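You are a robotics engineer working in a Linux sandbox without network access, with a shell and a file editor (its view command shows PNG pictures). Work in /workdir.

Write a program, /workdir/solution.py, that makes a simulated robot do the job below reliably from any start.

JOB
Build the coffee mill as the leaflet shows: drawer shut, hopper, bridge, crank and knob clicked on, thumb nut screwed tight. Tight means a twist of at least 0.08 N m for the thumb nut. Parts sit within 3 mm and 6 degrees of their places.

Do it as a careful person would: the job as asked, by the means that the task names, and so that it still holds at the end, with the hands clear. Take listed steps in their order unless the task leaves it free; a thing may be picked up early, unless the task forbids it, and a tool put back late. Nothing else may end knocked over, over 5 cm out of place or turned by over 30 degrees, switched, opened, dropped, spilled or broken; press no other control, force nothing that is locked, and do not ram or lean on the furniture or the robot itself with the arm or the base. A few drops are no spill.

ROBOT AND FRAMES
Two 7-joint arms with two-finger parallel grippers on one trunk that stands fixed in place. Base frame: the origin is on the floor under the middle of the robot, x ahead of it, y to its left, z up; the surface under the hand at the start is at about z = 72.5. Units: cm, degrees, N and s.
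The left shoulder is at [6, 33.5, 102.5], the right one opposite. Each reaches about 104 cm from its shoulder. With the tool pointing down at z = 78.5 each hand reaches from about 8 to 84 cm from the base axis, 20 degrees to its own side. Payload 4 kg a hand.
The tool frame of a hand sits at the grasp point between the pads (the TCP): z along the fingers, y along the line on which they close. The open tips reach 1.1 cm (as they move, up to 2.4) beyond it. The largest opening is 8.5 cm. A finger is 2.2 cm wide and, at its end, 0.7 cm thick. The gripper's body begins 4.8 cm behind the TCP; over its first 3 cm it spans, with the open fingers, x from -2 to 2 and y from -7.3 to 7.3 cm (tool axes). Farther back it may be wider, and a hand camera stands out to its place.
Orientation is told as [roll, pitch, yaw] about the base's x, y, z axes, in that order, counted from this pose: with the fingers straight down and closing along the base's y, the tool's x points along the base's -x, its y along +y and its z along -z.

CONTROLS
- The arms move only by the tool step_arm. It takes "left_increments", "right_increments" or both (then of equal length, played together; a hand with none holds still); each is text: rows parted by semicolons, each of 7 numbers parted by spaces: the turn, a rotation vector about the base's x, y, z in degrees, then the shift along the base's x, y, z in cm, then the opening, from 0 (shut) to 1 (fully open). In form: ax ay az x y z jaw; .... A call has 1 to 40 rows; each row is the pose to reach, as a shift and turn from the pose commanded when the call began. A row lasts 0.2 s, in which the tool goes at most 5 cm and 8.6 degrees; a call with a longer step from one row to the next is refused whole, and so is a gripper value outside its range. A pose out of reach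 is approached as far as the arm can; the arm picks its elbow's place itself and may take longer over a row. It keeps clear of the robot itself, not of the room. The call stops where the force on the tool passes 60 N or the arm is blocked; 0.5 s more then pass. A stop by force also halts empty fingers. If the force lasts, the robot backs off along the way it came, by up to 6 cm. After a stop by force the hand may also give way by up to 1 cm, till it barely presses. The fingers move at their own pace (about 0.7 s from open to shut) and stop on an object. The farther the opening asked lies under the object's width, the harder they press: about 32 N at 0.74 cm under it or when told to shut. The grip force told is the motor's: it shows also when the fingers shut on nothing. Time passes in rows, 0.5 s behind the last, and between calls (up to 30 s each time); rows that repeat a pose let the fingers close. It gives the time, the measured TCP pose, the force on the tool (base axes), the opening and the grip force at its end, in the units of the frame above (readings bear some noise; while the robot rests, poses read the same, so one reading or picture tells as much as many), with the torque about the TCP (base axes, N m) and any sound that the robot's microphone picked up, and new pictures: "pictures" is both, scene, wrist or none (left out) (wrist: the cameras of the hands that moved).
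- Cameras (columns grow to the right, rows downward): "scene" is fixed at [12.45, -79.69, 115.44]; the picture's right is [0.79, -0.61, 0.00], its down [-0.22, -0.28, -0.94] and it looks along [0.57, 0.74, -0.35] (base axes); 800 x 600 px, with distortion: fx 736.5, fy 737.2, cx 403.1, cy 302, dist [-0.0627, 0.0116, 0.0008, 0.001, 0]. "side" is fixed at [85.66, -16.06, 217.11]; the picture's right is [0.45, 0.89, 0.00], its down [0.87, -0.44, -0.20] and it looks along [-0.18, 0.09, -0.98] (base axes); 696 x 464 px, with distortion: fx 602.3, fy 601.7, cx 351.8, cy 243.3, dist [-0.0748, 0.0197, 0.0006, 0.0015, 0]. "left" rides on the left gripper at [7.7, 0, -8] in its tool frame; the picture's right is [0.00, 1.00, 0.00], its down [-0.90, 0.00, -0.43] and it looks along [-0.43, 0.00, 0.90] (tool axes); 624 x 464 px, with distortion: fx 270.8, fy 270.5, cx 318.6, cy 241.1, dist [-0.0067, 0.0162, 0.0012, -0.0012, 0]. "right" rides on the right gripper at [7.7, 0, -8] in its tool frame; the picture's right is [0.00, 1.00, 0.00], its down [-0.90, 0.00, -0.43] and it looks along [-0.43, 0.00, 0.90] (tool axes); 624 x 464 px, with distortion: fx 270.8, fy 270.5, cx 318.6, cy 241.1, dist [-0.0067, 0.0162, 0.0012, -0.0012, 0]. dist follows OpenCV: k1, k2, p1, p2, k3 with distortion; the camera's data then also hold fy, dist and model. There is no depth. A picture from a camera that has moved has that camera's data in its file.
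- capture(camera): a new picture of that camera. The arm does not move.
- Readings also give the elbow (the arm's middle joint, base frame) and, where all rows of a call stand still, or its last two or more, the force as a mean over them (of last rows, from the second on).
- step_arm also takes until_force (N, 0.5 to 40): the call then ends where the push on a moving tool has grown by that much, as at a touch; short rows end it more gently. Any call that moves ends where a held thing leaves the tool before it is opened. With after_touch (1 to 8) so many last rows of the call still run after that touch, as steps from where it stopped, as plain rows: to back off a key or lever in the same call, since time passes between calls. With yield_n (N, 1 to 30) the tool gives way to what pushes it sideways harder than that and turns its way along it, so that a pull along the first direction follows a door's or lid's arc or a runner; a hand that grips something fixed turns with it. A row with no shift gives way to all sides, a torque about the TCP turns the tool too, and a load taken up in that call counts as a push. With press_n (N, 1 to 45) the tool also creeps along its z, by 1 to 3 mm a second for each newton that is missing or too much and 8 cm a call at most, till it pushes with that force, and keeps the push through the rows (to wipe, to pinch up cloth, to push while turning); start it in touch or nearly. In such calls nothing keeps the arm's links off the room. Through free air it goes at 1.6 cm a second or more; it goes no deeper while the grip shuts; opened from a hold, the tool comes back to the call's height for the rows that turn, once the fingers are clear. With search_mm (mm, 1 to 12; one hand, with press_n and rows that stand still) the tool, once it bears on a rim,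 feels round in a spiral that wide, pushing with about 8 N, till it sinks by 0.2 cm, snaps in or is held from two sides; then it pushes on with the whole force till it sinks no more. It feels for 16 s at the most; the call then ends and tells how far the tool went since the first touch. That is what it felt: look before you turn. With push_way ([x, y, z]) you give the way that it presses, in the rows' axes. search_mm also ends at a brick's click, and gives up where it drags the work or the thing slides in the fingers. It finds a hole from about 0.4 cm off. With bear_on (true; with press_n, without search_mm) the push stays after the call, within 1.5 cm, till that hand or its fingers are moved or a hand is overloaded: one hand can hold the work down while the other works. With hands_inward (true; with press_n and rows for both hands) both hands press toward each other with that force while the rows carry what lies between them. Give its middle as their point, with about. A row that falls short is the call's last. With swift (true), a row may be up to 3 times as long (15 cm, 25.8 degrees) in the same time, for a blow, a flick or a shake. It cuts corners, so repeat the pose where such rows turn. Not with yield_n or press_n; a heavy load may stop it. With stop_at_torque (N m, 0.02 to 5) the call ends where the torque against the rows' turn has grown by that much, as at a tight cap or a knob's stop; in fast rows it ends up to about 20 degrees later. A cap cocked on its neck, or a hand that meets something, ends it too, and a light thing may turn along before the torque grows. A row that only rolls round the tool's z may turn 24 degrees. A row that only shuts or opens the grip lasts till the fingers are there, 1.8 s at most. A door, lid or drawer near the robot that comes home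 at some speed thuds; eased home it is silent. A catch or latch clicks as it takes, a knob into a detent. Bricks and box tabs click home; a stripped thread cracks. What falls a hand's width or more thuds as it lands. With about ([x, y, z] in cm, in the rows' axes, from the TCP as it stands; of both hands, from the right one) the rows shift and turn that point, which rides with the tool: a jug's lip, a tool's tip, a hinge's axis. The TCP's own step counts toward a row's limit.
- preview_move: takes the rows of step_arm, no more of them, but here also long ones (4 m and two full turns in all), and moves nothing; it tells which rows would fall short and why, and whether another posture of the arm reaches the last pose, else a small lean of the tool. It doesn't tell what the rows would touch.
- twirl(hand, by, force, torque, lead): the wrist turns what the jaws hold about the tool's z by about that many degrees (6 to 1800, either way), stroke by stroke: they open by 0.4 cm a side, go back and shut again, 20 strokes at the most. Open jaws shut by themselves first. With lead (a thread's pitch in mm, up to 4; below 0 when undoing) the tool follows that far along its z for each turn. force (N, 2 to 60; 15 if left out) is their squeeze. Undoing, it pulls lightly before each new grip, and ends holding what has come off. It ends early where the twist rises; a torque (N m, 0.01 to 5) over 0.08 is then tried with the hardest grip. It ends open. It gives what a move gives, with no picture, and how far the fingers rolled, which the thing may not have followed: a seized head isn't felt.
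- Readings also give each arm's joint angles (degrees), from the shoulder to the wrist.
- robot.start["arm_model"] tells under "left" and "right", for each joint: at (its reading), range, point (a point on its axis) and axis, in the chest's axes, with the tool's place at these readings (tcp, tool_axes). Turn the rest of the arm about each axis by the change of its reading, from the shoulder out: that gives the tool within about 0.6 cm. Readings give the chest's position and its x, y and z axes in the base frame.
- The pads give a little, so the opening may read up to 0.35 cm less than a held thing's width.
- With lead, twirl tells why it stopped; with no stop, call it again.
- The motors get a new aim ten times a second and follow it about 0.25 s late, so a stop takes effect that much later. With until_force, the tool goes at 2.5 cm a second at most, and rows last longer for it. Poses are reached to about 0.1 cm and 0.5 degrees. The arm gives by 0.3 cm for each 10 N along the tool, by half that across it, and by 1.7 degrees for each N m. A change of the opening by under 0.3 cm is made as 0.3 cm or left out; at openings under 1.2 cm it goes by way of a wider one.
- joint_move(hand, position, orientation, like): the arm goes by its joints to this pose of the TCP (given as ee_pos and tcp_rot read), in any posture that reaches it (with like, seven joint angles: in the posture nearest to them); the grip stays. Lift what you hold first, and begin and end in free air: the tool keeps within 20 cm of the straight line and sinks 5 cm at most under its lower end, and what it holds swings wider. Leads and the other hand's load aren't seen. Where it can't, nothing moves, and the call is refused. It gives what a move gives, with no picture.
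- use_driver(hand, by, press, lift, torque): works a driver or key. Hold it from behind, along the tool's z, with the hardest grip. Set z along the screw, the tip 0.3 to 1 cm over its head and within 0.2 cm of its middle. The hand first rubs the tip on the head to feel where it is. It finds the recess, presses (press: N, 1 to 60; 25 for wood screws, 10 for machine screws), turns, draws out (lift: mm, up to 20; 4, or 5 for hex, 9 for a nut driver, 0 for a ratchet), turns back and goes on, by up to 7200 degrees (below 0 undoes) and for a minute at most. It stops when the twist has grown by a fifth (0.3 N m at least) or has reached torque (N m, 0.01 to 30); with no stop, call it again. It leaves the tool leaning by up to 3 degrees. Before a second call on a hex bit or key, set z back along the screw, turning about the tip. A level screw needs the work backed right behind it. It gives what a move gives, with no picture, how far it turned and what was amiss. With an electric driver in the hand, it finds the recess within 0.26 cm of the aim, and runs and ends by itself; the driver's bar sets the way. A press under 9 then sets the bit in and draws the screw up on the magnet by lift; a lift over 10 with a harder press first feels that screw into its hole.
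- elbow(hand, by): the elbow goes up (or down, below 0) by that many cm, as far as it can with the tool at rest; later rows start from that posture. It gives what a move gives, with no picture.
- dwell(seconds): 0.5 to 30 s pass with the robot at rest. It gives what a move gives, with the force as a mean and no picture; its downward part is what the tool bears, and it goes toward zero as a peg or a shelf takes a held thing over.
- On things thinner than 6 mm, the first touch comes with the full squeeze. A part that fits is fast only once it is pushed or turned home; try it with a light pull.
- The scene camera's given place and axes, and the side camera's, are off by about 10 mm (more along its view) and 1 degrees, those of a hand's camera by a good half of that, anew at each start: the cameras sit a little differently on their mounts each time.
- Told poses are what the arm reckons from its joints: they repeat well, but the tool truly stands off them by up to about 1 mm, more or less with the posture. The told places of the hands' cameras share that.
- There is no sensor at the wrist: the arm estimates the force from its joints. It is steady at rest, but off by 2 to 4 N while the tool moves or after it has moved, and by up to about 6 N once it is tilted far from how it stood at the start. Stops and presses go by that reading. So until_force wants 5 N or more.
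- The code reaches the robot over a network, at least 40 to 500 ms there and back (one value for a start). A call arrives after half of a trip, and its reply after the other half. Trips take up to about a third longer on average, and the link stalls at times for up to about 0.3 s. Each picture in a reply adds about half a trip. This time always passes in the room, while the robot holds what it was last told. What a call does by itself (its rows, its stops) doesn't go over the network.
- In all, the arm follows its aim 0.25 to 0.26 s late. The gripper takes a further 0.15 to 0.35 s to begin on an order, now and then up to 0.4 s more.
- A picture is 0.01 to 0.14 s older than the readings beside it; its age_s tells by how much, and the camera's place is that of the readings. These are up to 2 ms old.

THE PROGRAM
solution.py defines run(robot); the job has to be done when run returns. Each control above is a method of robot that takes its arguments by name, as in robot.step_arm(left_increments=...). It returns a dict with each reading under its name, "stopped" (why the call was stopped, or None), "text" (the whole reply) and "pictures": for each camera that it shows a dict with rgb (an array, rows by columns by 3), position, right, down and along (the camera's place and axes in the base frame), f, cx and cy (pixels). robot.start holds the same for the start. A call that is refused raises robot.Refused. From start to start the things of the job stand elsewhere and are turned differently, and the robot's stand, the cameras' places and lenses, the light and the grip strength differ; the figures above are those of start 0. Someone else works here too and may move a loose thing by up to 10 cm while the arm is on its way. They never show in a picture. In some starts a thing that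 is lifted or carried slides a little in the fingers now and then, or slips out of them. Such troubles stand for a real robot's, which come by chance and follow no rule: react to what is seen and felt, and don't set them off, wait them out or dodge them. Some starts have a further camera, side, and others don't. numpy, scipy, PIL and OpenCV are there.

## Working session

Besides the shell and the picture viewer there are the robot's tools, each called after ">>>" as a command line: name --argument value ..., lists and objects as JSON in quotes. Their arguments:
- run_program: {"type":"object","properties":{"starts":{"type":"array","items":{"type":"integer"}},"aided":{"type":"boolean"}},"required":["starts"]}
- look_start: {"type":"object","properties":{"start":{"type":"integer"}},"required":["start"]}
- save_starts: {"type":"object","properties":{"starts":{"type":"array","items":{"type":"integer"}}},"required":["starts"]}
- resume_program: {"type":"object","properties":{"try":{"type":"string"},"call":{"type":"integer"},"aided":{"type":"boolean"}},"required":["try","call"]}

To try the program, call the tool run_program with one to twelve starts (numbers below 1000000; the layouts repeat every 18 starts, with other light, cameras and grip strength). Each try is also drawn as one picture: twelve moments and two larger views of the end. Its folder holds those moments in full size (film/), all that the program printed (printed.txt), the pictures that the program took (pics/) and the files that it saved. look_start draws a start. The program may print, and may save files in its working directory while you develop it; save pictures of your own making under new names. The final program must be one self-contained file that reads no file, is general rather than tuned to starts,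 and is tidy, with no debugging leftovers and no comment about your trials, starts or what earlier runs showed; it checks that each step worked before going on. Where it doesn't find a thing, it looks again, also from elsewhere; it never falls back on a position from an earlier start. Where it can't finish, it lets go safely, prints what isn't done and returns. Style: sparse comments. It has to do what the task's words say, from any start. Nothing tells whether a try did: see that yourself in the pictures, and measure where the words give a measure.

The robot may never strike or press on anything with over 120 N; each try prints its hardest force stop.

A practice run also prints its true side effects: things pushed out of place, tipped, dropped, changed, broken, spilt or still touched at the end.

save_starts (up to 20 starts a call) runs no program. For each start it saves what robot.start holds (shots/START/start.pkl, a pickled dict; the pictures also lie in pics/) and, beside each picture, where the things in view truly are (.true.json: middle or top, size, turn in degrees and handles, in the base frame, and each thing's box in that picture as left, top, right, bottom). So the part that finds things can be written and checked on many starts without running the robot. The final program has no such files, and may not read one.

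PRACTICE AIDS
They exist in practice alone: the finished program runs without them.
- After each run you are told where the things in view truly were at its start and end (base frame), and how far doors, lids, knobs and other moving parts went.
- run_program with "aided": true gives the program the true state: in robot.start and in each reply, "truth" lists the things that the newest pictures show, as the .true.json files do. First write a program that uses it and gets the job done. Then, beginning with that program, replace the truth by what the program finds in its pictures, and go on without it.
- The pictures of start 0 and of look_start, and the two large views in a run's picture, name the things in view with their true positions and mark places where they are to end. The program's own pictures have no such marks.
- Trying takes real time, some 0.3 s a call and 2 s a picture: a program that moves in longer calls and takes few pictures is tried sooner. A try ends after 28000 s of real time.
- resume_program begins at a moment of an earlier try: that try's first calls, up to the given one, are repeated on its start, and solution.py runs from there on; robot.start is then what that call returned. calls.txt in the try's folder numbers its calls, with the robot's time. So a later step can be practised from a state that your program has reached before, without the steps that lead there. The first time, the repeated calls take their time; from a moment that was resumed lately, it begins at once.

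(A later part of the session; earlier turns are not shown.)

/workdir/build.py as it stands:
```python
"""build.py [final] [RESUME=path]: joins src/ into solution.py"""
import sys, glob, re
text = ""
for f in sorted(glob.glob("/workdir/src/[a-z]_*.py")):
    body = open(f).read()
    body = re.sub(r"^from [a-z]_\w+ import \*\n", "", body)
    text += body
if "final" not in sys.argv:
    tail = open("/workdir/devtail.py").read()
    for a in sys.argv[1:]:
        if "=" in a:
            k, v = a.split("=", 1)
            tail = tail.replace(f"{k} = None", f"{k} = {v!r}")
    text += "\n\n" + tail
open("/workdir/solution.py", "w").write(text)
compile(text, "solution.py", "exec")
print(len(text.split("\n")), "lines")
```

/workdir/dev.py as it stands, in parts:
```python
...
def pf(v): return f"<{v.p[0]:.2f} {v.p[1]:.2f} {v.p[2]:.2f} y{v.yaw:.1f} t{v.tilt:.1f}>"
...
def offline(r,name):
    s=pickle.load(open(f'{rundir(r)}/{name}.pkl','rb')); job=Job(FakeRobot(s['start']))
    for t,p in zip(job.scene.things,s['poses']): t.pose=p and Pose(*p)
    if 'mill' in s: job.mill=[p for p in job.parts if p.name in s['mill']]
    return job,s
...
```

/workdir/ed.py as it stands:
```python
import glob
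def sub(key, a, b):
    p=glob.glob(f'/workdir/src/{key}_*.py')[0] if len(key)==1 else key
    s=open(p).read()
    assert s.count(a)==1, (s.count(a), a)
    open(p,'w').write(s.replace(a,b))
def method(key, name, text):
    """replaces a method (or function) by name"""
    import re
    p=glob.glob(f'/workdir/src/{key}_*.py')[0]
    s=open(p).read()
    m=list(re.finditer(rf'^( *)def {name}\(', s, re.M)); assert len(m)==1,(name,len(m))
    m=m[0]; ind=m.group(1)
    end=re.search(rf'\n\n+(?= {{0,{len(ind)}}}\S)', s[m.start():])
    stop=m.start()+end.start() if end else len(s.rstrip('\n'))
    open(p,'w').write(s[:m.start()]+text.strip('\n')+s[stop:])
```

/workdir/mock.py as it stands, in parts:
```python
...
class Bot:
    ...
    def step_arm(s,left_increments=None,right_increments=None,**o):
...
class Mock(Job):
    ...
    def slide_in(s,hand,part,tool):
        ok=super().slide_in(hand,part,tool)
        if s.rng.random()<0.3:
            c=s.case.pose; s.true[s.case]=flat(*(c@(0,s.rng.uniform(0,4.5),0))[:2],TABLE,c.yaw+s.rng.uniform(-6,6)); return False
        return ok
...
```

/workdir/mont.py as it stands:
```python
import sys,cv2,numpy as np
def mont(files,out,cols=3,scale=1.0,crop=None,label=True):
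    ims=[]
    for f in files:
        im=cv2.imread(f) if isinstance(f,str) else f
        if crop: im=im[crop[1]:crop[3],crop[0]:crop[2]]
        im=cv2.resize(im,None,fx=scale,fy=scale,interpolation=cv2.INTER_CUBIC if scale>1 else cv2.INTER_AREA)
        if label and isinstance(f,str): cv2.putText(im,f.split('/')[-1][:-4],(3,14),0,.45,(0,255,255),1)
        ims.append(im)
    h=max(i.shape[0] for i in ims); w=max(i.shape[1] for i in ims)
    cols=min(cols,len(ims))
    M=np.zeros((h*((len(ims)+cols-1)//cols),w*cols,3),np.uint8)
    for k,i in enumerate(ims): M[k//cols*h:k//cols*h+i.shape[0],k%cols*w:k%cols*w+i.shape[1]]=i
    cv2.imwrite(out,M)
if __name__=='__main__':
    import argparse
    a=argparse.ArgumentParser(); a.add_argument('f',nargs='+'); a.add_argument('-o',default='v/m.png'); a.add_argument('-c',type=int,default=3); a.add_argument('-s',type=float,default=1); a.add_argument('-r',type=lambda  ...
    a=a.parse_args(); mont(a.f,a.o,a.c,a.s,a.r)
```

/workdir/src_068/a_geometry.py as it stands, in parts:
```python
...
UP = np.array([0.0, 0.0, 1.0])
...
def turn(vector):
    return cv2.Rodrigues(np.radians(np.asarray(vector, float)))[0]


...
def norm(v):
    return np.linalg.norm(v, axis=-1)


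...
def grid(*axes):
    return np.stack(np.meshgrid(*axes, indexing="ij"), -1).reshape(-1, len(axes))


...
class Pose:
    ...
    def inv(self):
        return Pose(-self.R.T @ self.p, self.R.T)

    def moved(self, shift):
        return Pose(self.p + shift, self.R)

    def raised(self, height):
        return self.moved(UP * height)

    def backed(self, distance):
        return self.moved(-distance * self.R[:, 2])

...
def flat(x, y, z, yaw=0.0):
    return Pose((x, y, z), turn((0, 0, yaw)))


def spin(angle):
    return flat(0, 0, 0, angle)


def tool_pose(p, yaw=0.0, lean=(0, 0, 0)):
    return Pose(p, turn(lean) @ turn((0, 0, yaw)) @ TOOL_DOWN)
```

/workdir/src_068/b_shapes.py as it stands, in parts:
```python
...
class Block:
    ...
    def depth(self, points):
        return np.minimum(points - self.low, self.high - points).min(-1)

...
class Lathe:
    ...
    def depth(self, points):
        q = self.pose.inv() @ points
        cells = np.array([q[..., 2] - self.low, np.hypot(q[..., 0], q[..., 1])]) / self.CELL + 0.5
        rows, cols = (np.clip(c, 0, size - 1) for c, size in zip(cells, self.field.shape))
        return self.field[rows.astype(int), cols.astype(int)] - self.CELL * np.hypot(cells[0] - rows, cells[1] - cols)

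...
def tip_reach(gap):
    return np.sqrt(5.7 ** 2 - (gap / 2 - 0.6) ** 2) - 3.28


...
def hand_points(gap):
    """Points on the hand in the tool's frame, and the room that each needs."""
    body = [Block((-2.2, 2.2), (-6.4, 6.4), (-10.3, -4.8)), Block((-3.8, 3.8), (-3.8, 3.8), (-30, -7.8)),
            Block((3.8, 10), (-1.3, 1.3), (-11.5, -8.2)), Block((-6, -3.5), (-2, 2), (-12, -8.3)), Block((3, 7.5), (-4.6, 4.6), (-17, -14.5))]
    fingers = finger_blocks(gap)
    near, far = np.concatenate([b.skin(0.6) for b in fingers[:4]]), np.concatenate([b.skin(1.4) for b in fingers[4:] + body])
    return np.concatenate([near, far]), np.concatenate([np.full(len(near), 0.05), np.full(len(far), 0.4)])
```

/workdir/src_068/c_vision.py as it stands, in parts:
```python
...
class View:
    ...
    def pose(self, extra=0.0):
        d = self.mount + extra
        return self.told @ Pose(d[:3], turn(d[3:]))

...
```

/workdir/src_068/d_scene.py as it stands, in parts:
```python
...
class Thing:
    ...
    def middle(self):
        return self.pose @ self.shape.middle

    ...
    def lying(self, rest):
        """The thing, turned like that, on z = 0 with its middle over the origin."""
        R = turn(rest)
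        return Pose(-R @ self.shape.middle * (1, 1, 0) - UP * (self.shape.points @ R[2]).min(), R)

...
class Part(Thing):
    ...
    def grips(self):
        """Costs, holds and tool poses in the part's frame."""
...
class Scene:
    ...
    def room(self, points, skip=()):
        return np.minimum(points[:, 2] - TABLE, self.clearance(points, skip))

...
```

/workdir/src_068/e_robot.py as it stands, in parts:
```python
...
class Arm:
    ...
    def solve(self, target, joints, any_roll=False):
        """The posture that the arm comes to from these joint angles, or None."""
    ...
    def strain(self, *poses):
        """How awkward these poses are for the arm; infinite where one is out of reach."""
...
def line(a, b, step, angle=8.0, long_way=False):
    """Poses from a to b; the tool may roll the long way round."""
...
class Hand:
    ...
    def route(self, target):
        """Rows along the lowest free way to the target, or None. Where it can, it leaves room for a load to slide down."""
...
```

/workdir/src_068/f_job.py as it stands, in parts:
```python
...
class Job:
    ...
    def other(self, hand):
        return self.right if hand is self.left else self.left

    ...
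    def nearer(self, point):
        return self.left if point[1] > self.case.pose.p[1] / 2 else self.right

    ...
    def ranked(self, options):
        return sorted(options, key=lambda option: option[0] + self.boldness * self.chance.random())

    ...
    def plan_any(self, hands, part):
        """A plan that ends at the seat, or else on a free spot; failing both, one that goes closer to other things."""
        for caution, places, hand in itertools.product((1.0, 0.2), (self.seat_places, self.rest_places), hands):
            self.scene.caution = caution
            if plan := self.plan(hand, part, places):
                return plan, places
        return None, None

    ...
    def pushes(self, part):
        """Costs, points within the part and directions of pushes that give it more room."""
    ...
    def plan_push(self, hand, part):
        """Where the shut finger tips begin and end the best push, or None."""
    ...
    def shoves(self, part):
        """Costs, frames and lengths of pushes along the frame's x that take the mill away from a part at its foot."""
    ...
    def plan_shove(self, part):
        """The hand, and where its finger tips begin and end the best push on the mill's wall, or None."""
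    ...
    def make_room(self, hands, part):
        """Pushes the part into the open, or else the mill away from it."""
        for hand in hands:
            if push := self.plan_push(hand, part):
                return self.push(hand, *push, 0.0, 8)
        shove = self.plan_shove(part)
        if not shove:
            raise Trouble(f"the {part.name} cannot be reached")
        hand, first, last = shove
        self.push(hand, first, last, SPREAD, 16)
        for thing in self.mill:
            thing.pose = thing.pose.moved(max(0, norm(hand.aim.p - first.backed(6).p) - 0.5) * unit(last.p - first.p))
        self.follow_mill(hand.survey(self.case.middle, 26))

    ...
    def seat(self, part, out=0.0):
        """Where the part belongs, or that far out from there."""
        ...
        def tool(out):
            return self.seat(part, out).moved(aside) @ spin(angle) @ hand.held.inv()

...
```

>>> resume_program --try "069_start526" --call 100 --aided true

```text
start 526: the program ran to its end; ended at 247 s after 29 calls; force stops 0; side effects: mill drawer is still touched; picture: runs/073_start526/film.png
truly, at the start (base frame, cm): coffee mill case middle [55.7, -8.6, 76.6], turned -97.0 degrees; grounds drawer middle [38.1, 6.3, 75.5], turned 98.0 degrees; burr ring middle [42.8, 22.7, 74.8], turned 5.0 degrees; burr spindle middle [63.3, 9.6, 79.1], turned -86.0 degrees; notched collar middle [54.2, -27.0, 73.7], turned -156.0 degrees; bean hopper middle [43.1, -46.2, 75.1], turned 4.0 degrees; bearing bridge middle [60.1, 24.2, 74.0], turned 148.0 degrees; mill crank middle [62.1, -41.9, 74.1], turned -27.0 degrees; thumb nut middle [39.8, -25.0, 74.2], turned -36.0 degrees; crank knob middle [33.1, -21.0, 73.7], turned 110.0 degrees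; green prep board middle [46.2, -34.2, 72.9], turned -88.0 degrees; cream prep board middle [52.9, 14.3, 73.4], turned -86.0 degrees; yellow beaker middle [58.5, -60.0, 76.9], turned -90.0 degrees; green beaker middle [68.0, -55.5, 76.9], turned -90.0 degrees
truly, at the end (base frame, cm): coffee mill case middle [52.5, -10.2, 76.6], turned -90.0 degrees; grounds drawer middle [40.3, -10.1, 76.6], turned -90.0 degrees; burr ring middle [42.8, 22.7, 74.8], turned 5.0 degrees; burr spindle middle [63.3, 9.6, 79.1], turned -86.0 degrees; notched collar middle [54.2, -27.0, 73.7], turned -156.0 degrees; bean hopper middle [43.1, -46.2, 75.1], turned 4.0 degrees; bearing bridge middle [60.1, 24.2, 74.0], turned 148.0 degrees; mill crank middle [62.1, -41.9, 74.1], turned -27.0 degrees; thumb nut middle [39.8, -25.0, 74.2], turned -36.0 degrees; crank knob middle [33.1, -21.0, 73.7], turned 110.0 degrees; green prep board middle [46.2, -34.2, 72.9], turned -88.0 degrees; cream prep board middle [52.9, 14.3, 73.4], turned -86.0 degrees; yellow beaker middle [58.5, -60.0, 76.9], turned -90.0 degrees; coffee mill leaflet middle [82.5, -8.3, 85.8], turned -96.0 degrees
-0.1 True 1.17 [0.6, 0.4, 0.4] case moved [0.9 0.  0. ] -90.0 drawer [38.4, -10.1, 75.9] 1
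0.1 True 1.76 [1.8, -2.2, -1.1] case moved [0. 0. 0.] -90.0 drawer [39.9, -10.1, 76.0] 1
-0.2 True 0.45 [0.9, -1.9, 1.1] case moved [0.1 0.  0. ] -90.0 drawer [38.6, -10.0, 75.8] 1
0.2 False 2.3 [1.3, -0.3, 0.8] case moved [0. 0. 0.] -90.0 drawer [40.6, -10.1, 76.2] 1
-0.3 True 0.46 [2.0, -0.4, 1.6] case moved [0.1 0.  0. ] -90.0 drawer [38.7, -10.1, 75.7] 1
0.3 True 0.85 [1.2, -0.8, 2.9] case moved [0.3 0.  0. ] -90.0 drawer [39.2, -10.1, 76.3] 1
0.6 True 1.64 [1.7, 0.0, -0.7] case moved [1.3 0.  0. ] -90.0 drawer [40.3, -10.1, 76.6] 1
```

```bash
cd /workdir; cp final_v4.py solution.py
```

```text
(no output)
```

```bash
cd /workdir; cat > solution.py <<'E'
import numpy as np
def run(robot):
    def truth():
        T={t["name"]:t for t in robot.capture(camera="scene")["truth"]}
        return T["coffee mill case"],T["grounds drawer"]
    pos=np.array(robot.start["left_ee_pos"]); pos[1]=-10.05; z0=pos[2]-0.12
    def go(rows,**k):
        nonlocal pos
        r=robot.step_arm(left_increments=";".join(f"0 0 0 {x:.3f} {y:.3f} {z:.3f} 0" for x,y,z in rows),**k)
        pos=np.array(r["left_ee_pos"]) if r["stopped"] else pos+rows[-1]
        return r
    c,d=truth()
    for dx,dy,dz in ((0,0,0),(0,0,0.15),(0.15,0,0.25),(0,0.25,0.1),(0,-0.25,0.1),(0,0,0.35),(-0.15,0,0),(0.15,0,0),(0,0,-0.15),(0,0,-0.25),(0,0,0)):
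        want=np.array([c["centre"][0]-14.0+dx,c["centre"][1]+0.1+dy,z0+dz+0.6])
        back=np.array([want[0]-pos[0],0,0]); go([back/3,back*2/3,back]); go([want-pos]*2)
        rows=[np.array([0.9*k,0,-0.55*k]) for k in np.linspace(0,1,12)[1:]]+[np.array([x,0,-0.55]) for x in np.linspace(0.9,5.5,30)[1:]]
        x0=pos[0]; r=go(rows,until_force=7)
        c2,d=truth()
        print((dx,dy,dz),bool(r["stopped"]),round(pos[0]-x0,2),r["left_wrist_force"],"case moved",np.round(np.subtract(c2["centre"],c["centre"]),1),c2["yaw"],"drawer",d["centre"],d["tilt"],round(c2["centre"][0]-d["centre"][0],1))
        c=c2
E
```

```text
(no output)
```

>>> resume_program --try "069_start526" --call 100 --aided true

```text
start 526: the program ran to its end; ended at 304 s after 45 calls; force stops 0; side effects: mill drawer is still touched; picture: runs/074_start526/film.png
truly, at the start (base frame, cm): coffee mill case middle [55.7, -8.6, 76.6], turned -97.0 degrees; grounds drawer middle [38.1, 6.3, 75.5], turned 98.0 degrees; burr ring middle [42.8, 22.7, 74.8], turned 5.0 degrees; burr spindle middle [63.3, 9.6, 79.1], turned -86.0 degrees; notched collar middle [54.2, -27.0, 73.7], turned -156.0 degrees; bean hopper middle [43.1, -46.2, 75.1], turned 4.0 degrees; bearing bridge middle [60.1, 24.2, 74.0], turned 148.0 degrees; mill crank middle [62.1, -41.9, 74.1], turned -27.0 degrees; thumb nut middle [39.8, -25.0, 74.2], turned -36.0 degrees; crank knob middle [33.1, -21.0, 73.7], turned 110.0 degrees; green prep board middle [46.2, -34.2, 72.9], turned -88.0 degrees; cream prep board middle [52.9, 14.3, 73.4], turned -86.0 degrees; yellow beaker middle [58.5, -60.0, 76.9], turned -90.0 degrees; green beaker middle [68.0, -55.5, 76.9], turned -90.0 degrees
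truly, at the end (base frame, cm): coffee mill case middle [51.0, -10.0, 76.6], turned -90.0 degrees; grounds drawer middle [44.0, -9.9, 75.9], turned -90.0 degrees; burr ring middle [42.8, 22.7, 74.8], turned 5.0 degrees; burr spindle middle [63.3, 9.6, 79.1], turned -86.0 degrees; notched collar middle [54.2, -27.0, 73.7], turned -156.0 degrees; bean hopper middle [43.1, -46.2, 75.1], turned 4.0 degrees; bearing bridge middle [60.1, 24.2, 74.0], turned 148.0 degrees; mill crank middle [62.1, -41.9, 74.1], turned -27.0 degrees; thumb nut middle [39.8, -25.0, 74.2], turned -36.0 degrees; crank knob middle [33.1, -21.0, 73.7], turned 110.0 degrees; green prep board middle [46.2, -34.2, 72.9], turned -88.0 degrees; cream prep board middle [52.9, 14.3, 73.4], turned -86.0 degrees; coffee mill leaflet middle [82.5, -8.3, 85.8], turned -96.0 degrees; yellow beaker middle [58.5, -60.0, 76.9], turned -90.0 degrees
(0, 0, 0) True 0.81 [0.8, -1.2, 0.8] case moved [0. 0. 0.] -90.0 drawer [38.1, -10.0, 76.0] 1 11.7
(0, 0, 0.15) False 5.5 [2.6, -1.2, 1.0] case moved [0.  0.1 0. ] -90.0 drawer [42.8, -10.1, 76.0] 1 7.0
(0.15, 0, 0.25) True 0.56 [2.8, -1.5, -0.5] case moved [0.2 0.  0. ] -90.0 drawer [38.0, -10.0, 76.3] 0 12.0
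(0, 0.25, 0.1) False 5.5 [0.3, -4.0, 2.3] case moved [0.  0.1 0. ] -92.0 drawer [43.0, -9.8, 76.1] 1 7.0
(0, -0.25, 0.1) False 5.5 [0.5, 1.8, 3.2] case moved [0.2 0.  0. ] -90.0 drawer [43.0, -10.1, 76.0] 1 7.2
(0, 0, 0.35) True 1.28 [0.8, -1.8, 0.8] case moved [0.8 0.  0. ] -90.0 drawer [39.0, -9.9, 76.3] 1 12.0
(-0.15, 0, 0) False 5.5 [-0.9, -3.5, 2.8] case moved [0. 0. 0.] -90.0 drawer [43.8, -9.9, 76.0] 0 7.2
(0.15, 0, 0) False 5.5 [0.2, -2.2, 1.4] case moved [0. 0. 0.] -90.0 drawer [44.1, -9.9, 76.0] 0 6.9
(0, 0, -0.15) True 4.0 [-0.3, -3.2, 4.0] case moved [0. 0. 0.] -90.0 drawer [42.5, -9.9, 75.9] 0 8.5
(0, 0, -0.25) True 0.44 [0.4, -1.4, 0.2] case moved [0. 0. 0.] -90.0 drawer [38.9, -9.9, 75.8] 0 12.1
(0, 0, 0) False 5.5 [2.5, -1.5, 0.8] case moved [0. 0. 0.] -90.0 drawer [44.0, -9.9, 75.9] 0 7.0
```

```bash
cd /workdir; cp final_v4.py solution.py
```

```text
(no output)
```

```bash
cd /workdir; python - <<'E'
from ed import *
method('f','slide_in','''    def slide_in(self, hand, part, tool):
        """Eases the held drawer half way in, coming down slantwise over the case's lip; after a miss, lower or higher."""
        lift = (0.05, -0.08, 0.18)[part.misses % 3]
        mouth, inside = (tool(out).raised(lift) for out in (part.entry - 0.5, 4.5))
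        hand.go(tool(part.entry + 0.4).raised(lift + 0.6), 0.6)
        rows = line(hand.aim, mouth, 0.1) + line(mouth, inside, 0.17)
        for _ in range(3):
            if not hand.run(rows, until_force=7):
                break
            rows = rows[np.argmin([norm(row.p - hand.aim.p) for row in rows]):]
        return norm(hand.at.p - inside.p) < 1.0
''')
E
diff src/f_job.py src_068/f_job.py; sed -n 252,283p src/f_job.py; cat an_near.py; cat mock.py | head -150
```

```text
401,410c401,405
<         """Eases the held drawer half way in, coming down slantwise over the case's lip; after a miss, lower or higher."""
<         lift = (0.05, -0.08, 0.18)[part.misses % 3]
<         mouth, inside = (tool(out).raised(lift) for out in (part.entry - 0.5, 4.5))
<         hand.go(tool(part.entry + 0.4).raised(lift + 0.6), 0.6)
<         rows = line(hand.aim, mouth, 0.1) + line(mouth, inside, 0.17)
<         for _ in range(3):
<             if not hand.run(rows, until_force=7):
<                 break
<             rows = rows[np.argmin([norm(row.p - hand.aim.p) for row in rows]):]
<         return norm(hand.at.p - inside.p) < 1.0
---
>         """Slides the held drawer half way in, just above the case's floor; after a miss, lower or higher."""
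>         lift = (0.12, -0.02, 0.25, 0.05, 0.18, -0.1)[part.misses % 6]
>         hand.go(tool(part.entry + 0.4).raised(lift), 0.6)
>         hand.go(tool(4.5).raised(lift), 0.4, until_force=7)
>         return norm(hand.at.p - tool(4.5).p) < 1.0

    def pushes(self, part):
        """Costs, points within the part and directions of pushes that give it more room."""
        scene, points = self.scene, part.pose @ part.shape.points[::4]
        under = [part] + scene.boards * int(points[:, 2].min() > TABLE + 0.6)
        for angle in range(0, 360, 30):
            way = spin(angle) @ (1, 0, 0)
            now, *later = (scene.clearance(points + d * way, under) for d in range(4))
            if np.min(later) > min(now.min(), 0) - 0.1:
                outward = min(norm(part.middle + 3 * way - board.middle) for board in scene.boards)
                cost = 0.4 * outward - 3 * np.log(later[-1].clip(0) + 0.3).mean()
                for point in part.pose @ part.shape.inside:
                    yield cost + 0.3 * point[2] + 0.3 * abs(np.cross(way, point - part.middle)[2]), point, angle

    def plan_push(self, hand, part):
        """Where the shut finger tips begin and end the best push, or None."""
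        tips = hand_points(0)[0]
        for _, point, angle in self.ranked(self.pushes(part)):
            way = spin(angle) @ (1, 0, 0)
            for lean, yaw in itertools.product([(0, 0, 0)] + [spin(angle + a) @ (25, 0, 0) for a in range(0, 360, 90)], (90, 270, 0, 180)):
                touch = tool_pose(point - 0.25 * UP, angle + yaw, lean).backed(tip_reach(0))
                if hand.room(touch, 0, [part]) > 0.1:
                    behind = (touch.moved(-d * way) for d in np.arange(1, 30, 0.5))
                    first = next(tool for tool in behind if part.shape.depth(part.pose.inv() @ tool @ tips).max() < -0.5)
                    way_in = [first.backed(d) for d in (6, 4, 2, 0)] + [first.moved(d * way) for d in (1, 2, 3, 4)]
                    if all(hand.room(tool, 0, [part]) > 0.1 for tool in way_in) and hand.arm.strain(way_in[0], way_in[-1]) < 2.6:
                        return first, way_in[-1]
        return None

    def shoves(self, part):
        """Costs, frames and lengths of pushes along the frame's x that take the mill away from a part at its foot."""
        case = self.case.pose
import sys
if sys.argv[5]!='src': sys.path[:0]=['/workdir/'+sys.argv[5]]; import f_job
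from dev import *
r,name,mode,N=sys.argv[1],sys.argv[2],sys.argv[3],int(sys.argv[4]); rng=np.random.default_rng(0)
job,s=offline(r,'state_drawer'); part=getattr(job,name); sc=job.scene
job.case.pose=flat(*sc.centre()+(1,0),72.5,-90)
k=job.parts.index(part); job.mill=job.parts[:k]
for p in job.mill[1:]: p.pose=job.seat(p)
home=part.middle.copy(); res=[];t0=time.time()
while len(res)<N:
    sc.caution=1
    rest=part.rests[rng.integers(len(part.rests))] if mode!='beaker0' else part.rests[0]
    if mode.startswith('beaker'): b=sc.beakers[rng.integers(2)]; p=b.pose.p+(*rng.uniform((-9,0),(9,9)),0)
    elif mode=='mill': p=job.case.pose@(*rng.uniform(-13,13,2),0)
    else: p=home+(*rng.uniform(-10,10,2),0)
    pose=flat(*p[:2],sc.ground((*p[:2],TABLE+.5)),rng.uniform(0,360))@part.lying(rest)
    pts=pose@part.shape.points[::3]
    if sc.room(pts+0.1*UP,[part]).min()<-0.1: continue
    if mode.startswith('beaker') and not 1.2<sc.clearance(pts,[t for t in sc.things if t not in sc.beakers]).min()<3: continue
    if mode=='mill' and sc.clearance(pts,[t for t in sc.things if t not in job.mill]).min()>3: continue
    part.pose=pose; t=time.time()
    hands=[job.nearer(part.middle)]; hands+=[job.other(hands[0])]*int(abs(part.middle[1]-job.case.pose.p[1])<15)
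    plan,pl=job.plan_any(hands,part); kind=pl and pl.__name__[:4]+('-tight' if sc.caution<1 else '')
    if plan:
        q=plan[3].inv()@np.array(plan[2].point); depth=tip_reach(plan[2].width)-q[2]
        kind+=('-corner' if abs(q[0])>0.3 else '')+('-shallow' if depth<0.05 else '')
    if not kind: kind=next(('push' for i,h in enumerate(hands) if job.plan_push(h,part)),None) or ('shove' if job.plan_shove(part) else 'NONE')
    res.append(kind)
    if kind=='NONE' and len(sys.argv)>6: print(p.round(1),rest,round(time.time()-t,1),flush=True)
print(sys.argv[5],name,mode,{k:res.count(k) for k in sorted(set(res))},round(time.time()-t0))
"""Kinematic mock of the whole job with true poses and random disturbances: mock.py seed0 count"""
import sys,io,contextlib,traceback
from dev import *
import f_job,e_robot,d_scene,warnings; warnings.simplefilter('ignore')
f_job.fit=lambda shape,pose,*a,**k:pose
f_job.match=lambda *a:1.0
Scene.open_views=lambda s,v,*a:v
class V:
    tool=Pose()
    def without(s,*a): return s
def look(h): return V()
Hand.look=look
class Bot:
    class Refused(Exception): pass
    def __init__(s,start): s.start=FakeRobot(start).start; s.n=0
    def reply(s,h,pose,joints,gap,text=''):
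        return {h.name+'_tcp_rot':Rotation.from_matrix(pose.R@TOOL_DOWN).as_euler('xyz',degrees=True),h.name+'_ee_pos':pose.p,h.name+'_finger_gap':gap,h.name+'_joint angles':joints,'stopped':None,'text':text}
    def step_arm(s,left_increments=None,right_increments=None,**o):
        h=s.job.left if left_increments else s.job.right; s.n+=1
        rows=np.array([r.split() for r in (left_increments or right_increments).split(';')],float)
        j,pose,text=h.joints,h.aim,''
        for i,r in enumerate(rows):
            p=Pose(h.aim.p+r[3:6],turn(r[:3])@h.aim.R); k=h.arm.solve(p,j)
            if k is None: text='out of reach'; s.notes.append(f'reach {h.name} {pf(p)}'); break
            j,pose=k,p
        gap=rows[-1,6]*OPEN
        if s.job.taking: gap=max(gap,s.job.taking)
        if h.load: gap=h.hold.width
        if 'press_n' in o: text='heard a click'
        if h.load and len(rows)>3 and 'until_force' not in o and s.rng.random()<s.slip:
            s.job.drop(h.load,(pose if s.rng.random()<.5 else h.aim)@h.held@h.load.shape.middle); text='left the tool'; gap=0
        return s.reply(h,pose,j,gap,text)
    def joint_move(s,hand,position,orientation,like):
        h=getattr(s.job,hand); p=Pose(position,Rotation.from_euler('xyz',orientation,degrees=True).as_matrix()@TOOL_DOWN)
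        like=np.array([-55.0, 20.0, -55.0, 100.0, 15.0, 75.0, 110.0])
        return s.reply(h,p,h.arm.solve(p,like,any_roll=True),h.gap)
    def twirl(s,hand,**o):
        h=s.job.left; s.job.nut.pose=s.job.seat(s.job.nut); s.job.screwed=True
        return {**s.reply(h,h.aim,h.joints,3.2),'stopped':'torque'}
class Mock(Job):
    taking=0; screwed=False
    def take_stock(s): pass
    def find_front(s,v): pass
    def follow_mill(s,views,trust=1):
        if s.case in s.true: s.case.pose=s.true.pop(s.case)
        return 0.0
    def check_grip(s,h,v): return 0.0
    def sight_pin(s,*a): return np.zeros(3)
    def scatter(s,part,centre,radius,gap,rests):
        sc=s.scene; old=sc.caution; sc.caution=0
        for k in range(500):
            a=s.rng.uniform(0,6.3); p=centre+(radius+k/50)*s.rng.random()**.7*np.array([np.cos(a),np.sin(a),0])
            pose=flat(*p[:2],sc.ground((*p[:2],TABLE+.5)),s.rng.uniform(0,360) if part is not s.case else part.pose.yaw+s.rng.uniform(-20,20))@part.lying(rests[s.rng.integers(len(rests))])
            pts=pose@part.shape.points[::3]
            if sc.room(pts+0.1*UP,[part]).min()>-0.05 and sc.clearance(pts,[part,*sc.boards]).min()>gap and sc.centre()[0]-19<p[0]<sc.centre()[0]+20: break
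        sc.caution=old; s.true[part]=pose; s.link.robot.notes.append(f'{part.name} -> {pf(pose)}')
    def drop(s,part,at):
        s.scatter(part,at*(1,1,0),1 if part is s.case else 6,0.05,part.rests[:1] if part in(s.case,s.drawer) else part.rests)
    def guesses(s,part):
        if part in s.true or not part.pose:
            truth=s.true.pop(part,None) or part.last
            centre=np.clip(truth@part.shape.middle,(30,-55,TABLE),(80,55,TABLE)); s.use(s.nearer(centre)).survey(centre,30,((0,15,12),(0,105,0),(0,195,12)))
            part.pose=truth
        yield part.pose
    def inspect(s,hand,part,guess):
        hand.survey(guess@part.shape.middle,14+1.2*part.shape.radius); return guess,1.0
    def pick(s,hand,part,hold,grip):
        if part not in (s.case,s.spindle) and s.rng.random()<s.move:
            tool=part.pose@grip; s.use(hand).travel(hand.free_spot(tool,-tool.R[:,2],hold.opening,5),hold.opening)
            s.scatter(part,part.middle*(1,1,0),10,2.5,part.rests[:1]); raise Trouble('moved')
        g=hand.grip
        def grip0(gap):
            s.taking=hold.width if gap==0 else 0; g(gap); s.taking=0
        hand.grip=grip0
        try: super().pick(hand,part,hold,grip)
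        finally: del hand.grip
    def slide_in(s,hand,part,tool):
        ok=super().slide_in(hand,part,tool)
        if s.rng.random()<0.3:
            c=s.case.pose; s.true[s.case]=flat(*(c@(0,s.rng.uniform(0,4.5),0))[:2],TABLE,c.yaw+s.rng.uniform(-6,6)); return False
        return ok
    def make_room(s,hands,part):
        super().make_room(hands,part)
    def push(s,hand,first,last,gap,force):
        super().push(hand,first,last,gap,force); s.link.robot.notes.append('push' if gap==0 else 'shove')
        if gap==0: s.current.pose=s.current.pose.moved((last.p-first.p)*0.8)
    def mount(s,part): s.current=part; super().mount(part)
    def measure(s,hand,part):
        angles=((0,0,-20),(0,40,-10)) if part is s.drawer else ((0,15,0),(0,115,0))
        hand.survey(s.seat(part)@(0,0,part.shape.high[2]),19,angles)
        if part is s.drawer: return s.astray(part)
        part.pose=flat(*s.seat(part).p,part.pose.yaw)
        return 0.6*(part is s.nut and not s.screwed)
states=sorted(glob.glob('/workdir/runs/0[4-9]*/state_drawer.pkl'))
states=[f for f in states if len(pickle.load(open(f,'rb'))['poses'])==17 and pickle.load(open(f,'rb')).get('mill')==['case']]
seed0,count=int(sys.argv[1]),int(sys.argv[2])
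for seed in range(seed0,seed0+count):
    rng=np.random.default_rng(seed); f=states[rng.integers(len(states))] if len(sys.argv)<4 or sys.argv[3]=='v' else sys.argv[3]; st=pickle.load(open(f,'rb'))
    bot=Bot(st['start']); job=Mock(bot); bot.job=job; bot.rng=job.rng=rng; bot.notes=[]; job.true={}; bot.slip=0.06; job.move=0.12
    for t,p in zip(job.scene.things,st['poses']): t.pose=p and Pose(*p)
    if any(p.pose is None for p in job.parts): continue
    for p in job.parts[1:]:
        if p is not job.spindle and p.pose.tilt<8: p.pose=flat(*p.pose.p[:2],job.scene.ground(p.middle),p.pose.yaw)
    for h in job.hands: h.aim=h.at; h.joints=h.arm.solve(h.aim,h.joints,any_roll=True); h.parked=True
    out=io.StringIO(); t0=time.process_time()
    with contextlib.redirect_stdout(out):
        try: job.build()
        except Exception: print(traceback.format_exc())
    L=[l for l in out.getvalue().strip().split('\n')]
    odd=[l for l in L if not any(w in l for w in ('slipped','moved','drawer does not go','is built'))]
    print(seed,f.split('/')[3],'OK' if 'is built' in L[-1] else 'FAIL',len(L)-1,round(time.process_time()-t0),{l[9:] if l.startswith('Tr') else l:odd.count(l) for l in odd},[n for n in bot.notes if n[:4] in('push','shov','reac')][:4],flush=True)
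    if 'is built' not in L[-1] or len(odd)>2: print('    ',pf(job.case.pose),[n for n in bot.notes if '->' in n][-3:],flush=True)
```

```bash
cd /workdir; cat > an_behind.py <<'E'
from dev import *
job,s=offline('67:513','state_drawer'); sc=job.scene; part=job.collar
job.case.pose=flat(58.89,-6.32,72.5,-89.9); job.mill=job.parts[:6]
for p in job.mill[1:]: p.pose=job.seat(p)
print([(pf(t.pose)) for t in sc.backdrop])
for h in job.hands: h.aim=h.at; h.joints=h.arm.solve(h.aim,h.joints,any_roll=True)
part.pose=Pose((67.28,-5.62,73.95),turn((0,0,168.7))@turn((0,90,0)))
print(pf(part.pose),part.pose.R[:,2],part.middle)
sc.caution=0.2
for hand in job.hands:
    n=[0,0,0,0]
    for cost,hold,grip in part.grips():
        tool=part.pose@grip
        if tool.tilt<=85: continue
        n[0]+=1
        if hand.room(tool,hold.width,[part])<=0: continue
        n[1]+=1
        if any(hand.room(tool.backed(d),hold.opening)<=0 for d in (0,1,2,4,6)): continue
        n[2]+=1
        if hand.arm.strain(tool,tool.backed(5))<np.inf: n[3]+=1
    print(hand.name,n)
    for lean in (10,20,30,45):
        print(lean,[(yaw,round(hand.room(t,0,[part]),1),round(hand.arm.strain(t,t.backed(6)),1)) for yaw in (0,45,90,135,180,225,270,315) for t in [tool_pose(part.middle+(0,2,0),yaw,(0,lean,0)).backed(tip_reach(0))]])
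print(sorted({a for c,p,a in job.pushes(part)}))
print([(round(c,1),round(f.yaw),l) for c,f,l in job.shoves(part)])
E
OMP_NUM_THREADS=1 python an_behind.py
```

```text
['<61.24 16.04 72.50 y76.7 t0.0>', '<59.93 -31.72 72.50 y102.7 t0.0>', '<81.82 0.36 72.50 y-3.3 t20.0>']
<67.28 -5.62 73.95 y168.7 t90.0> [-0.98  0.2   0.  ] [66.89 -5.54 73.95]
left [1272, 26, 23, 0]
10 [(0, np.float64(0.0), inf), (45, np.float64(-0.6), inf), (90, np.float64(-0.6), inf), (135, np.float64(-0.6), inf), (180, np.float64(0.4), inf), (225, np.float64(-0.6), inf), (270, np.float64(-0.6), inf), (315, np.float64(-0.6), inf)]
20 [(0, np.float64(0.6), inf), (45, np.float64(-0.0), inf), (90, np.float64(0.1), inf), (135, np.float64(-0.0), inf), (180, np.float64(0.6), inf), (225, np.float64(-0.0), inf), (270, np.float64(0.1), inf), (315, np.float64(-0.0), inf)]
30 [(0, np.float64(0.7), inf), (45, np.float64(0.5), inf), (90, np.float64(0.5), inf), (135, np.float64(0.5), inf), (180, np.float64(0.7), inf), (225, np.float64(0.5), inf), (270, np.float64(0.5), inf), (315, np.float64(0.5), inf)]
45 [(0, np.float64(-0.7), inf), (45, np.float64(-0.7), inf), (90, np.float64(-0.7), inf), (135, np.float64(-0.7), inf), (180, np.float64(-0.7), inf), (225, np.float64(-0.7), inf), (270, np.float64(-0.7), inf), (315, np.float64(-0.7), inf)]
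right [1272, 26, 23, 0]
10 [(0, np.float64(0.0), inf), (45, np.float64(-0.6), inf), (90, np.float64(-0.6), inf), (135, np.float64(-0.6), inf), (180, np.float64(0.4), inf), (225, np.float64(-0.6), inf), (270, np.float64(-0.6), inf), (315, np.float64(-0.6), inf)]
20 [(0, np.float64(0.6), inf), (45, np.float64(-0.0), inf), (90, np.float64(0.1), inf), (135, np.float64(-0.0), inf), (180, np.float64(0.6), inf), (225, np.float64(-0.0), inf), (270, np.float64(0.1), inf), (315, np.float64(-0.0), inf)]
30 [(0, np.float64(0.7), inf), (45, np.float64(0.5), inf), (90, np.float64(0.5), inf), (135, np.float64(0.5), inf), (180, np.float64(0.7), inf), (225, np.float64(0.5), inf), (270, np.float64(0.5), inf), (315, np.float64(0.5), inf)]
45 [(0, np.float64(-0.7), inf), (45, np.float64(-0.7), inf), (90, np.float64(-0.7), inf), (135, np.float64(-0.7), inf), (180, np.float64(-0.7), inf), (225, np.float64(-0.7), inf), (270, np.float64(-0.7), inf), (315, np.float64(-0.7), inf)]
[0, 30, 60, 90, 270, 300, 330]
[(np.float64(-2.5), -180, 3), (np.float64(-3.1), -180, 5), (np.float64(-2.8), -180, 8), (np.float64(-2.4), -180, 12)]
```

```bash
cd /workdir; cat > an_behind2.py <<'E'
from dev import *
job,s=offline('67:513','state_drawer'); sc=job.scene; part=job.collar
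for cx in (58.89,62.5):
  job.case.pose=flat(cx,-6.32,72.5,-89.9); job.mill=job.parts[:6]
  for p in job.mill[1:]: p.pose=job.seat(p)
  for h in job.hands: h.aim=h.at; h.joints=h.arm.solve(h.aim,h.joints,any_roll=True)
  part.pose=Pose((cx+8.4,-5.62,73.95),turn((0,0,168.7))@turn((0,90,0)))
  sc.caution=0.2
  for hand in job.hands:
    t0=time.time(); out=[]
    for lean,az in grid((15,25,35,45,60),np.arange(0,360,15)):
        for yaw in range(0,360,30):
            t=tool_pose(part.middle,yaw,spin(az)@(0,lean,0)).backed(tip_reach(0))
            if (r:=hand.room(t,0,[part]))>0.1 and (st:=hand.arm.strain(t,t.backed(6)))<np.inf: out.append((int(lean),int(az),yaw,round(float(r),1),round(float(st),1)))
    print(cx,hand.name,round(time.time()-t0),len(out),out[:30])
E
OMP_NUM_THREADS=1 python an_behind2.py
```

```text
58.89 left 4 6 [(25, 75, 180, 0.1, 1.0), (35, 75, 0, 0.3, 0.9), (35, 75, 180, 0.3, 0.9), (45, 75, 30, 0.3, 0.8), (45, 75, 180, 0.3, 0.9), (45, 75, 210, 0.3, 1.1)]
58.89 right 4 6 [(15, 315, 180, 0.2, 1.3), (25, 300, 180, 0.3, 0.9), (35, 285, 180, 0.3, 0.8), (35, 300, 180, 0.3, 1.8), (35, 300, 210, 0.2, 1.6), (45, 285, 180, 0.3, 0.8)]
62.5 left 3 5 [(25, 75, 180, 0.1, 1.8), (35, 75, 180, 0.3, 1.6), (45, 75, 30, 0.3, 1.6), (45, 75, 180, 0.3, 1.7), (45, 75, 210, 0.3, 1.9)]
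62.5 right 3 2 [(35, 285, 180, 0.3, 0.9), (45, 285, 180, 0.3, 1.2)]
```

```bash
cd /workdir; python - <<'E'
from ed import *
method('f','plan_push','''    def plan_push(self, hands, part):
        """The hand, and where its shut finger tips begin and end the best push, or None."""
        tips = hand_points(0)[0]
        for (_, point, angle), hand in itertools.product(self.ranked(self.pushes(part)), hands):
            way = spin(angle) @ (1, 0, 0)
            behind_mill = spin(self.case.pose.yaw + 75 * hand.side) @ (-40, 0, 0)
            leans = [(0, 0, 0), *(spin(angle + a) @ (25, 0, 0) for a in range(0, 360, 90)), behind_mill]
            for lean, yaw in itertools.product(leans, (90, 270, 0, 180)):
                touch = tool_pose(point - 0.25 * UP, angle + yaw, lean).backed(tip_reach(0))
                if hand.room(touch, 0, [part]) > 0.1:
                    behind = (touch.moved(-d * way) for d in np.arange(1, 30, 0.5))
                    first = next(tool for tool in behind if part.shape.depth(part.pose.inv() @ tool @ tips).max() < -0.5)
                    way_in = [first.backed(d) for d in (6, 4, 2, 0)] + [first.moved(d * way) for d in (1, 2, 3, 4)]
                    if all(hand.room(tool, 0, [part]) > 0.1 for tool in way_in) and hand.arm.strain(way_in[0], way_in[-1]) < 2.6:
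                        return hand, first, way_in[-1]
        return None
''')
sub('f','''        for hand in hands:
            if push := self.plan_push(hand, part):
                return self.push(hand, *push, 0.0, 8)
''','''        if push := self.plan_push(hands, part):
            return self.push(*push, 0.0, 8)
''')
E
sed -i "s/next(('push' for i,h in enumerate(hands) if job.plan_push(h,part)),None)/('push' if job.plan_push(hands,part) else None)/" an_near.py
cat > an_behind3.py <<'E'
from dev import *
job,s=offline('67:513','state_drawer'); sc=job.scene
print(spin(-90+75)@(-40,0,0), spin(75)@(0,40,0))
name=sys.argv[1]; part=getattr(job,name)
for cx,dx,rest,yaw in ((58.89,8.0,1,168),(62.5,8.0,1,168),(62.5,8.2,0,0),(58.9,8.2,0,0),(60,9.5,1,80)):
  job.case.pose=flat(cx,-6.32,72.5,-89.9); job.mill=job.parts[:job.parts.index(part)]
  for p in job.mill[1:]: p.pose=job.seat(p)
  for h in job.hands: h.aim=h.at; h.joints=h.arm.solve(h.aim,h.joints,any_roll=True)
  part.pose=flat(cx+dx,-5.6,72.5,yaw)@part.lying(part.rests[rest]); out=[]
  for k in range(7):
    t0=time.time()
    hands=[job.nearer(part.middle)]; hands+=[job.other(hands[0])]*int(abs(part.middle[1]-job.case.pose.p[1])<15)
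    plan,pl=job.plan_any(hands,part)
    if plan: out.append(pl.__name__); break
    push=job.plan_push(hands,part)
    if not push: out.append('shove' if job.plan_shove(part) else 'NONE'); break
    h,a,b=push; part.pose=part.pose.moved((b.p-a.p)*0.8); out.append((h.name,(b.p-a.p).round(1).tolist(),round(a.tilt),bool(h.route(a.backed(6))),round(time.time()-t0)))
  print(name,cx,dx,rest,out,flush=True)
E
(OMP_NUM_THREADS=1 timeout 300 python an_behind3.py collar > b1.txt &  OMP_NUM_THREADS=1 timeout 300 python an_behind3.py nut > b2.txt; wait); cat b1.txt b2.txt
```

```text
[-38.64  10.35   0.  ] [-38.64  10.35   0.  ]
collar 58.89 8.0 1 [('right', [0.0, 4.0, 0.0], 140, True, 40), ('left', [0.0, 4.0, 0.0], 140, True, 39), ('left', [3.5, -2.0, 0.0], 180, True, 22), 'seat_places']
collar 62.5 8.0 1 [('right', [0.0, 4.0, 0.0], 140, True, 37), ('left', [0.0, 4.0, 0.0], 140, True, 40), ('left', [2.0, -3.5, 0.0], 155, True, 22), ('left', [2.0, -3.5, 0.0], 155, True, 29), ('right', [0.0, 4.0, 0.0], 155, True, 22), 'seat_places']
collar 62.5 8.2 0 ['NONE']
[-38.64  10.35   0.  ] [-38.64  10.35   0.  ]
nut 58.89 8.0 1 ['rest_places']
nut 62.5 8.0 1 [('right', [0.0, 4.0, 0.0], 140, True, 46), ('left', [2.0, -3.5, 0.0], 140, True, 51), ('right', [2.0, 3.5, 0.0], 140, True, 29), 'seat_places']
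nut 62.5 8.2 0 [('left', [0.0, -4.0, 0.0], 140, True, 50), ('right', [0.0, -4.0, 0.0], 140, True, 48), ('right', [0.0, -4.0, 0.0], 140, True, 39), 'seat_places']
```

```bash
cd /workdir; (OMP_NUM_THREADS=1 timeout 200 python mock.py 0 3 > b1.txt 2>&1 &  OMP_NUM_THREADS=1 timeout 200 python mock.py 4 3 > b2.txt 2>&1; wait); cat b1.txt b2.txt; python build.py final; awk 'length>150' solution.py | wc -l; cp solution.py final_v5.py; cp -r src src_075; diff final_v4.py final_v5.py
```

```text
0 067_start513 OK 2 8 {} []
1 052_start222 OK 2 16 {} ['push']
2 067_start513 OK 2 79 {} ['push', 'push', 'push', 'push']
4 057_start310 OK 0 8 {} []
5 055_start228 OK 6 31 {} []
6 052_start219 OK 2 10 {} []
1649 lines
0
1253,1254c1253,1254
<     def plan_push(self, hand, part):
<         """Where the shut finger tips begin and end the best push, or None."""
---
>     def plan_push(self, hands, part):
>         """The hand, and where its shut finger tips begin and end the best push, or None."""
1256c1256
<         for _, point, angle in self.ranked(self.pushes(part)):
---
>         for (_, point, angle), hand in itertools.product(self.ranked(self.pushes(part)), hands):
1258c1258,1260
<             for lean, yaw in itertools.product([(0, 0, 0)] + [spin(angle + a) @ (25, 0, 0) for a in range(0, 360, 90)], (90, 270, 0, 180)):
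---
>             behind_mill = spin(self.case.pose.yaw + 75 * hand.side) @ (-40, 0, 0)
>             leans = [(0, 0, 0), *(spin(angle + a) @ (25, 0, 0) for a in range(0, 360, 90)), behind_mill]
>             for lean, yaw in itertools.product(leans, (90, 270, 0, 180)):
1265c1267
<                         return first, way_in[-1]
---
>                         return hand, first, way_in[-1]
1302,1304c1304,1305
<         for hand in hands:
<             if push := self.plan_push(hand, part):
<                 return self.push(hand, *push, 0.0, 8)
---
>         if push := self.plan_push(hands, part):
>             return self.push(*push, 0.0, 8)
1388,1392c1389,1398
<         """Slides the held drawer half way in, just above the case's floor; after a miss, lower or higher."""
<         lift = (0.12, -0.02, 0.25, 0.05, 0.18, -0.1)[part.misses % 6]
<         hand.go(tool(part.entry + 0.4).raised(lift), 0.6)
<         hand.go(tool(4.5).raised(lift), 0.4, until_force=7)
<         return norm(hand.at.p - tool(4.5).p) < 1.0
---
>         """Eases the held drawer half way in, coming down slantwise over the case's lip; after a miss, lower or higher."""
>         lift = (0.05, -0.08, 0.18)[part.misses % 3]
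>         mouth, inside = (tool(out).raised(lift) for out in (part.entry - 0.5, 4.5))
>         hand.go(tool(part.entry + 0.4).raised(lift + 0.6), 0.6)
>         rows = line(hand.aim, mouth, 0.1) + line(mouth, inside, 0.17)
>         for _ in range(3):
>             if not hand.run(rows, until_force=7):
>                 break
>             rows = rows[np.argmin([norm(row.p - hand.aim.p) for row in rows]):]
>         return norm(hand.at.p - inside.p) < 1.0
```

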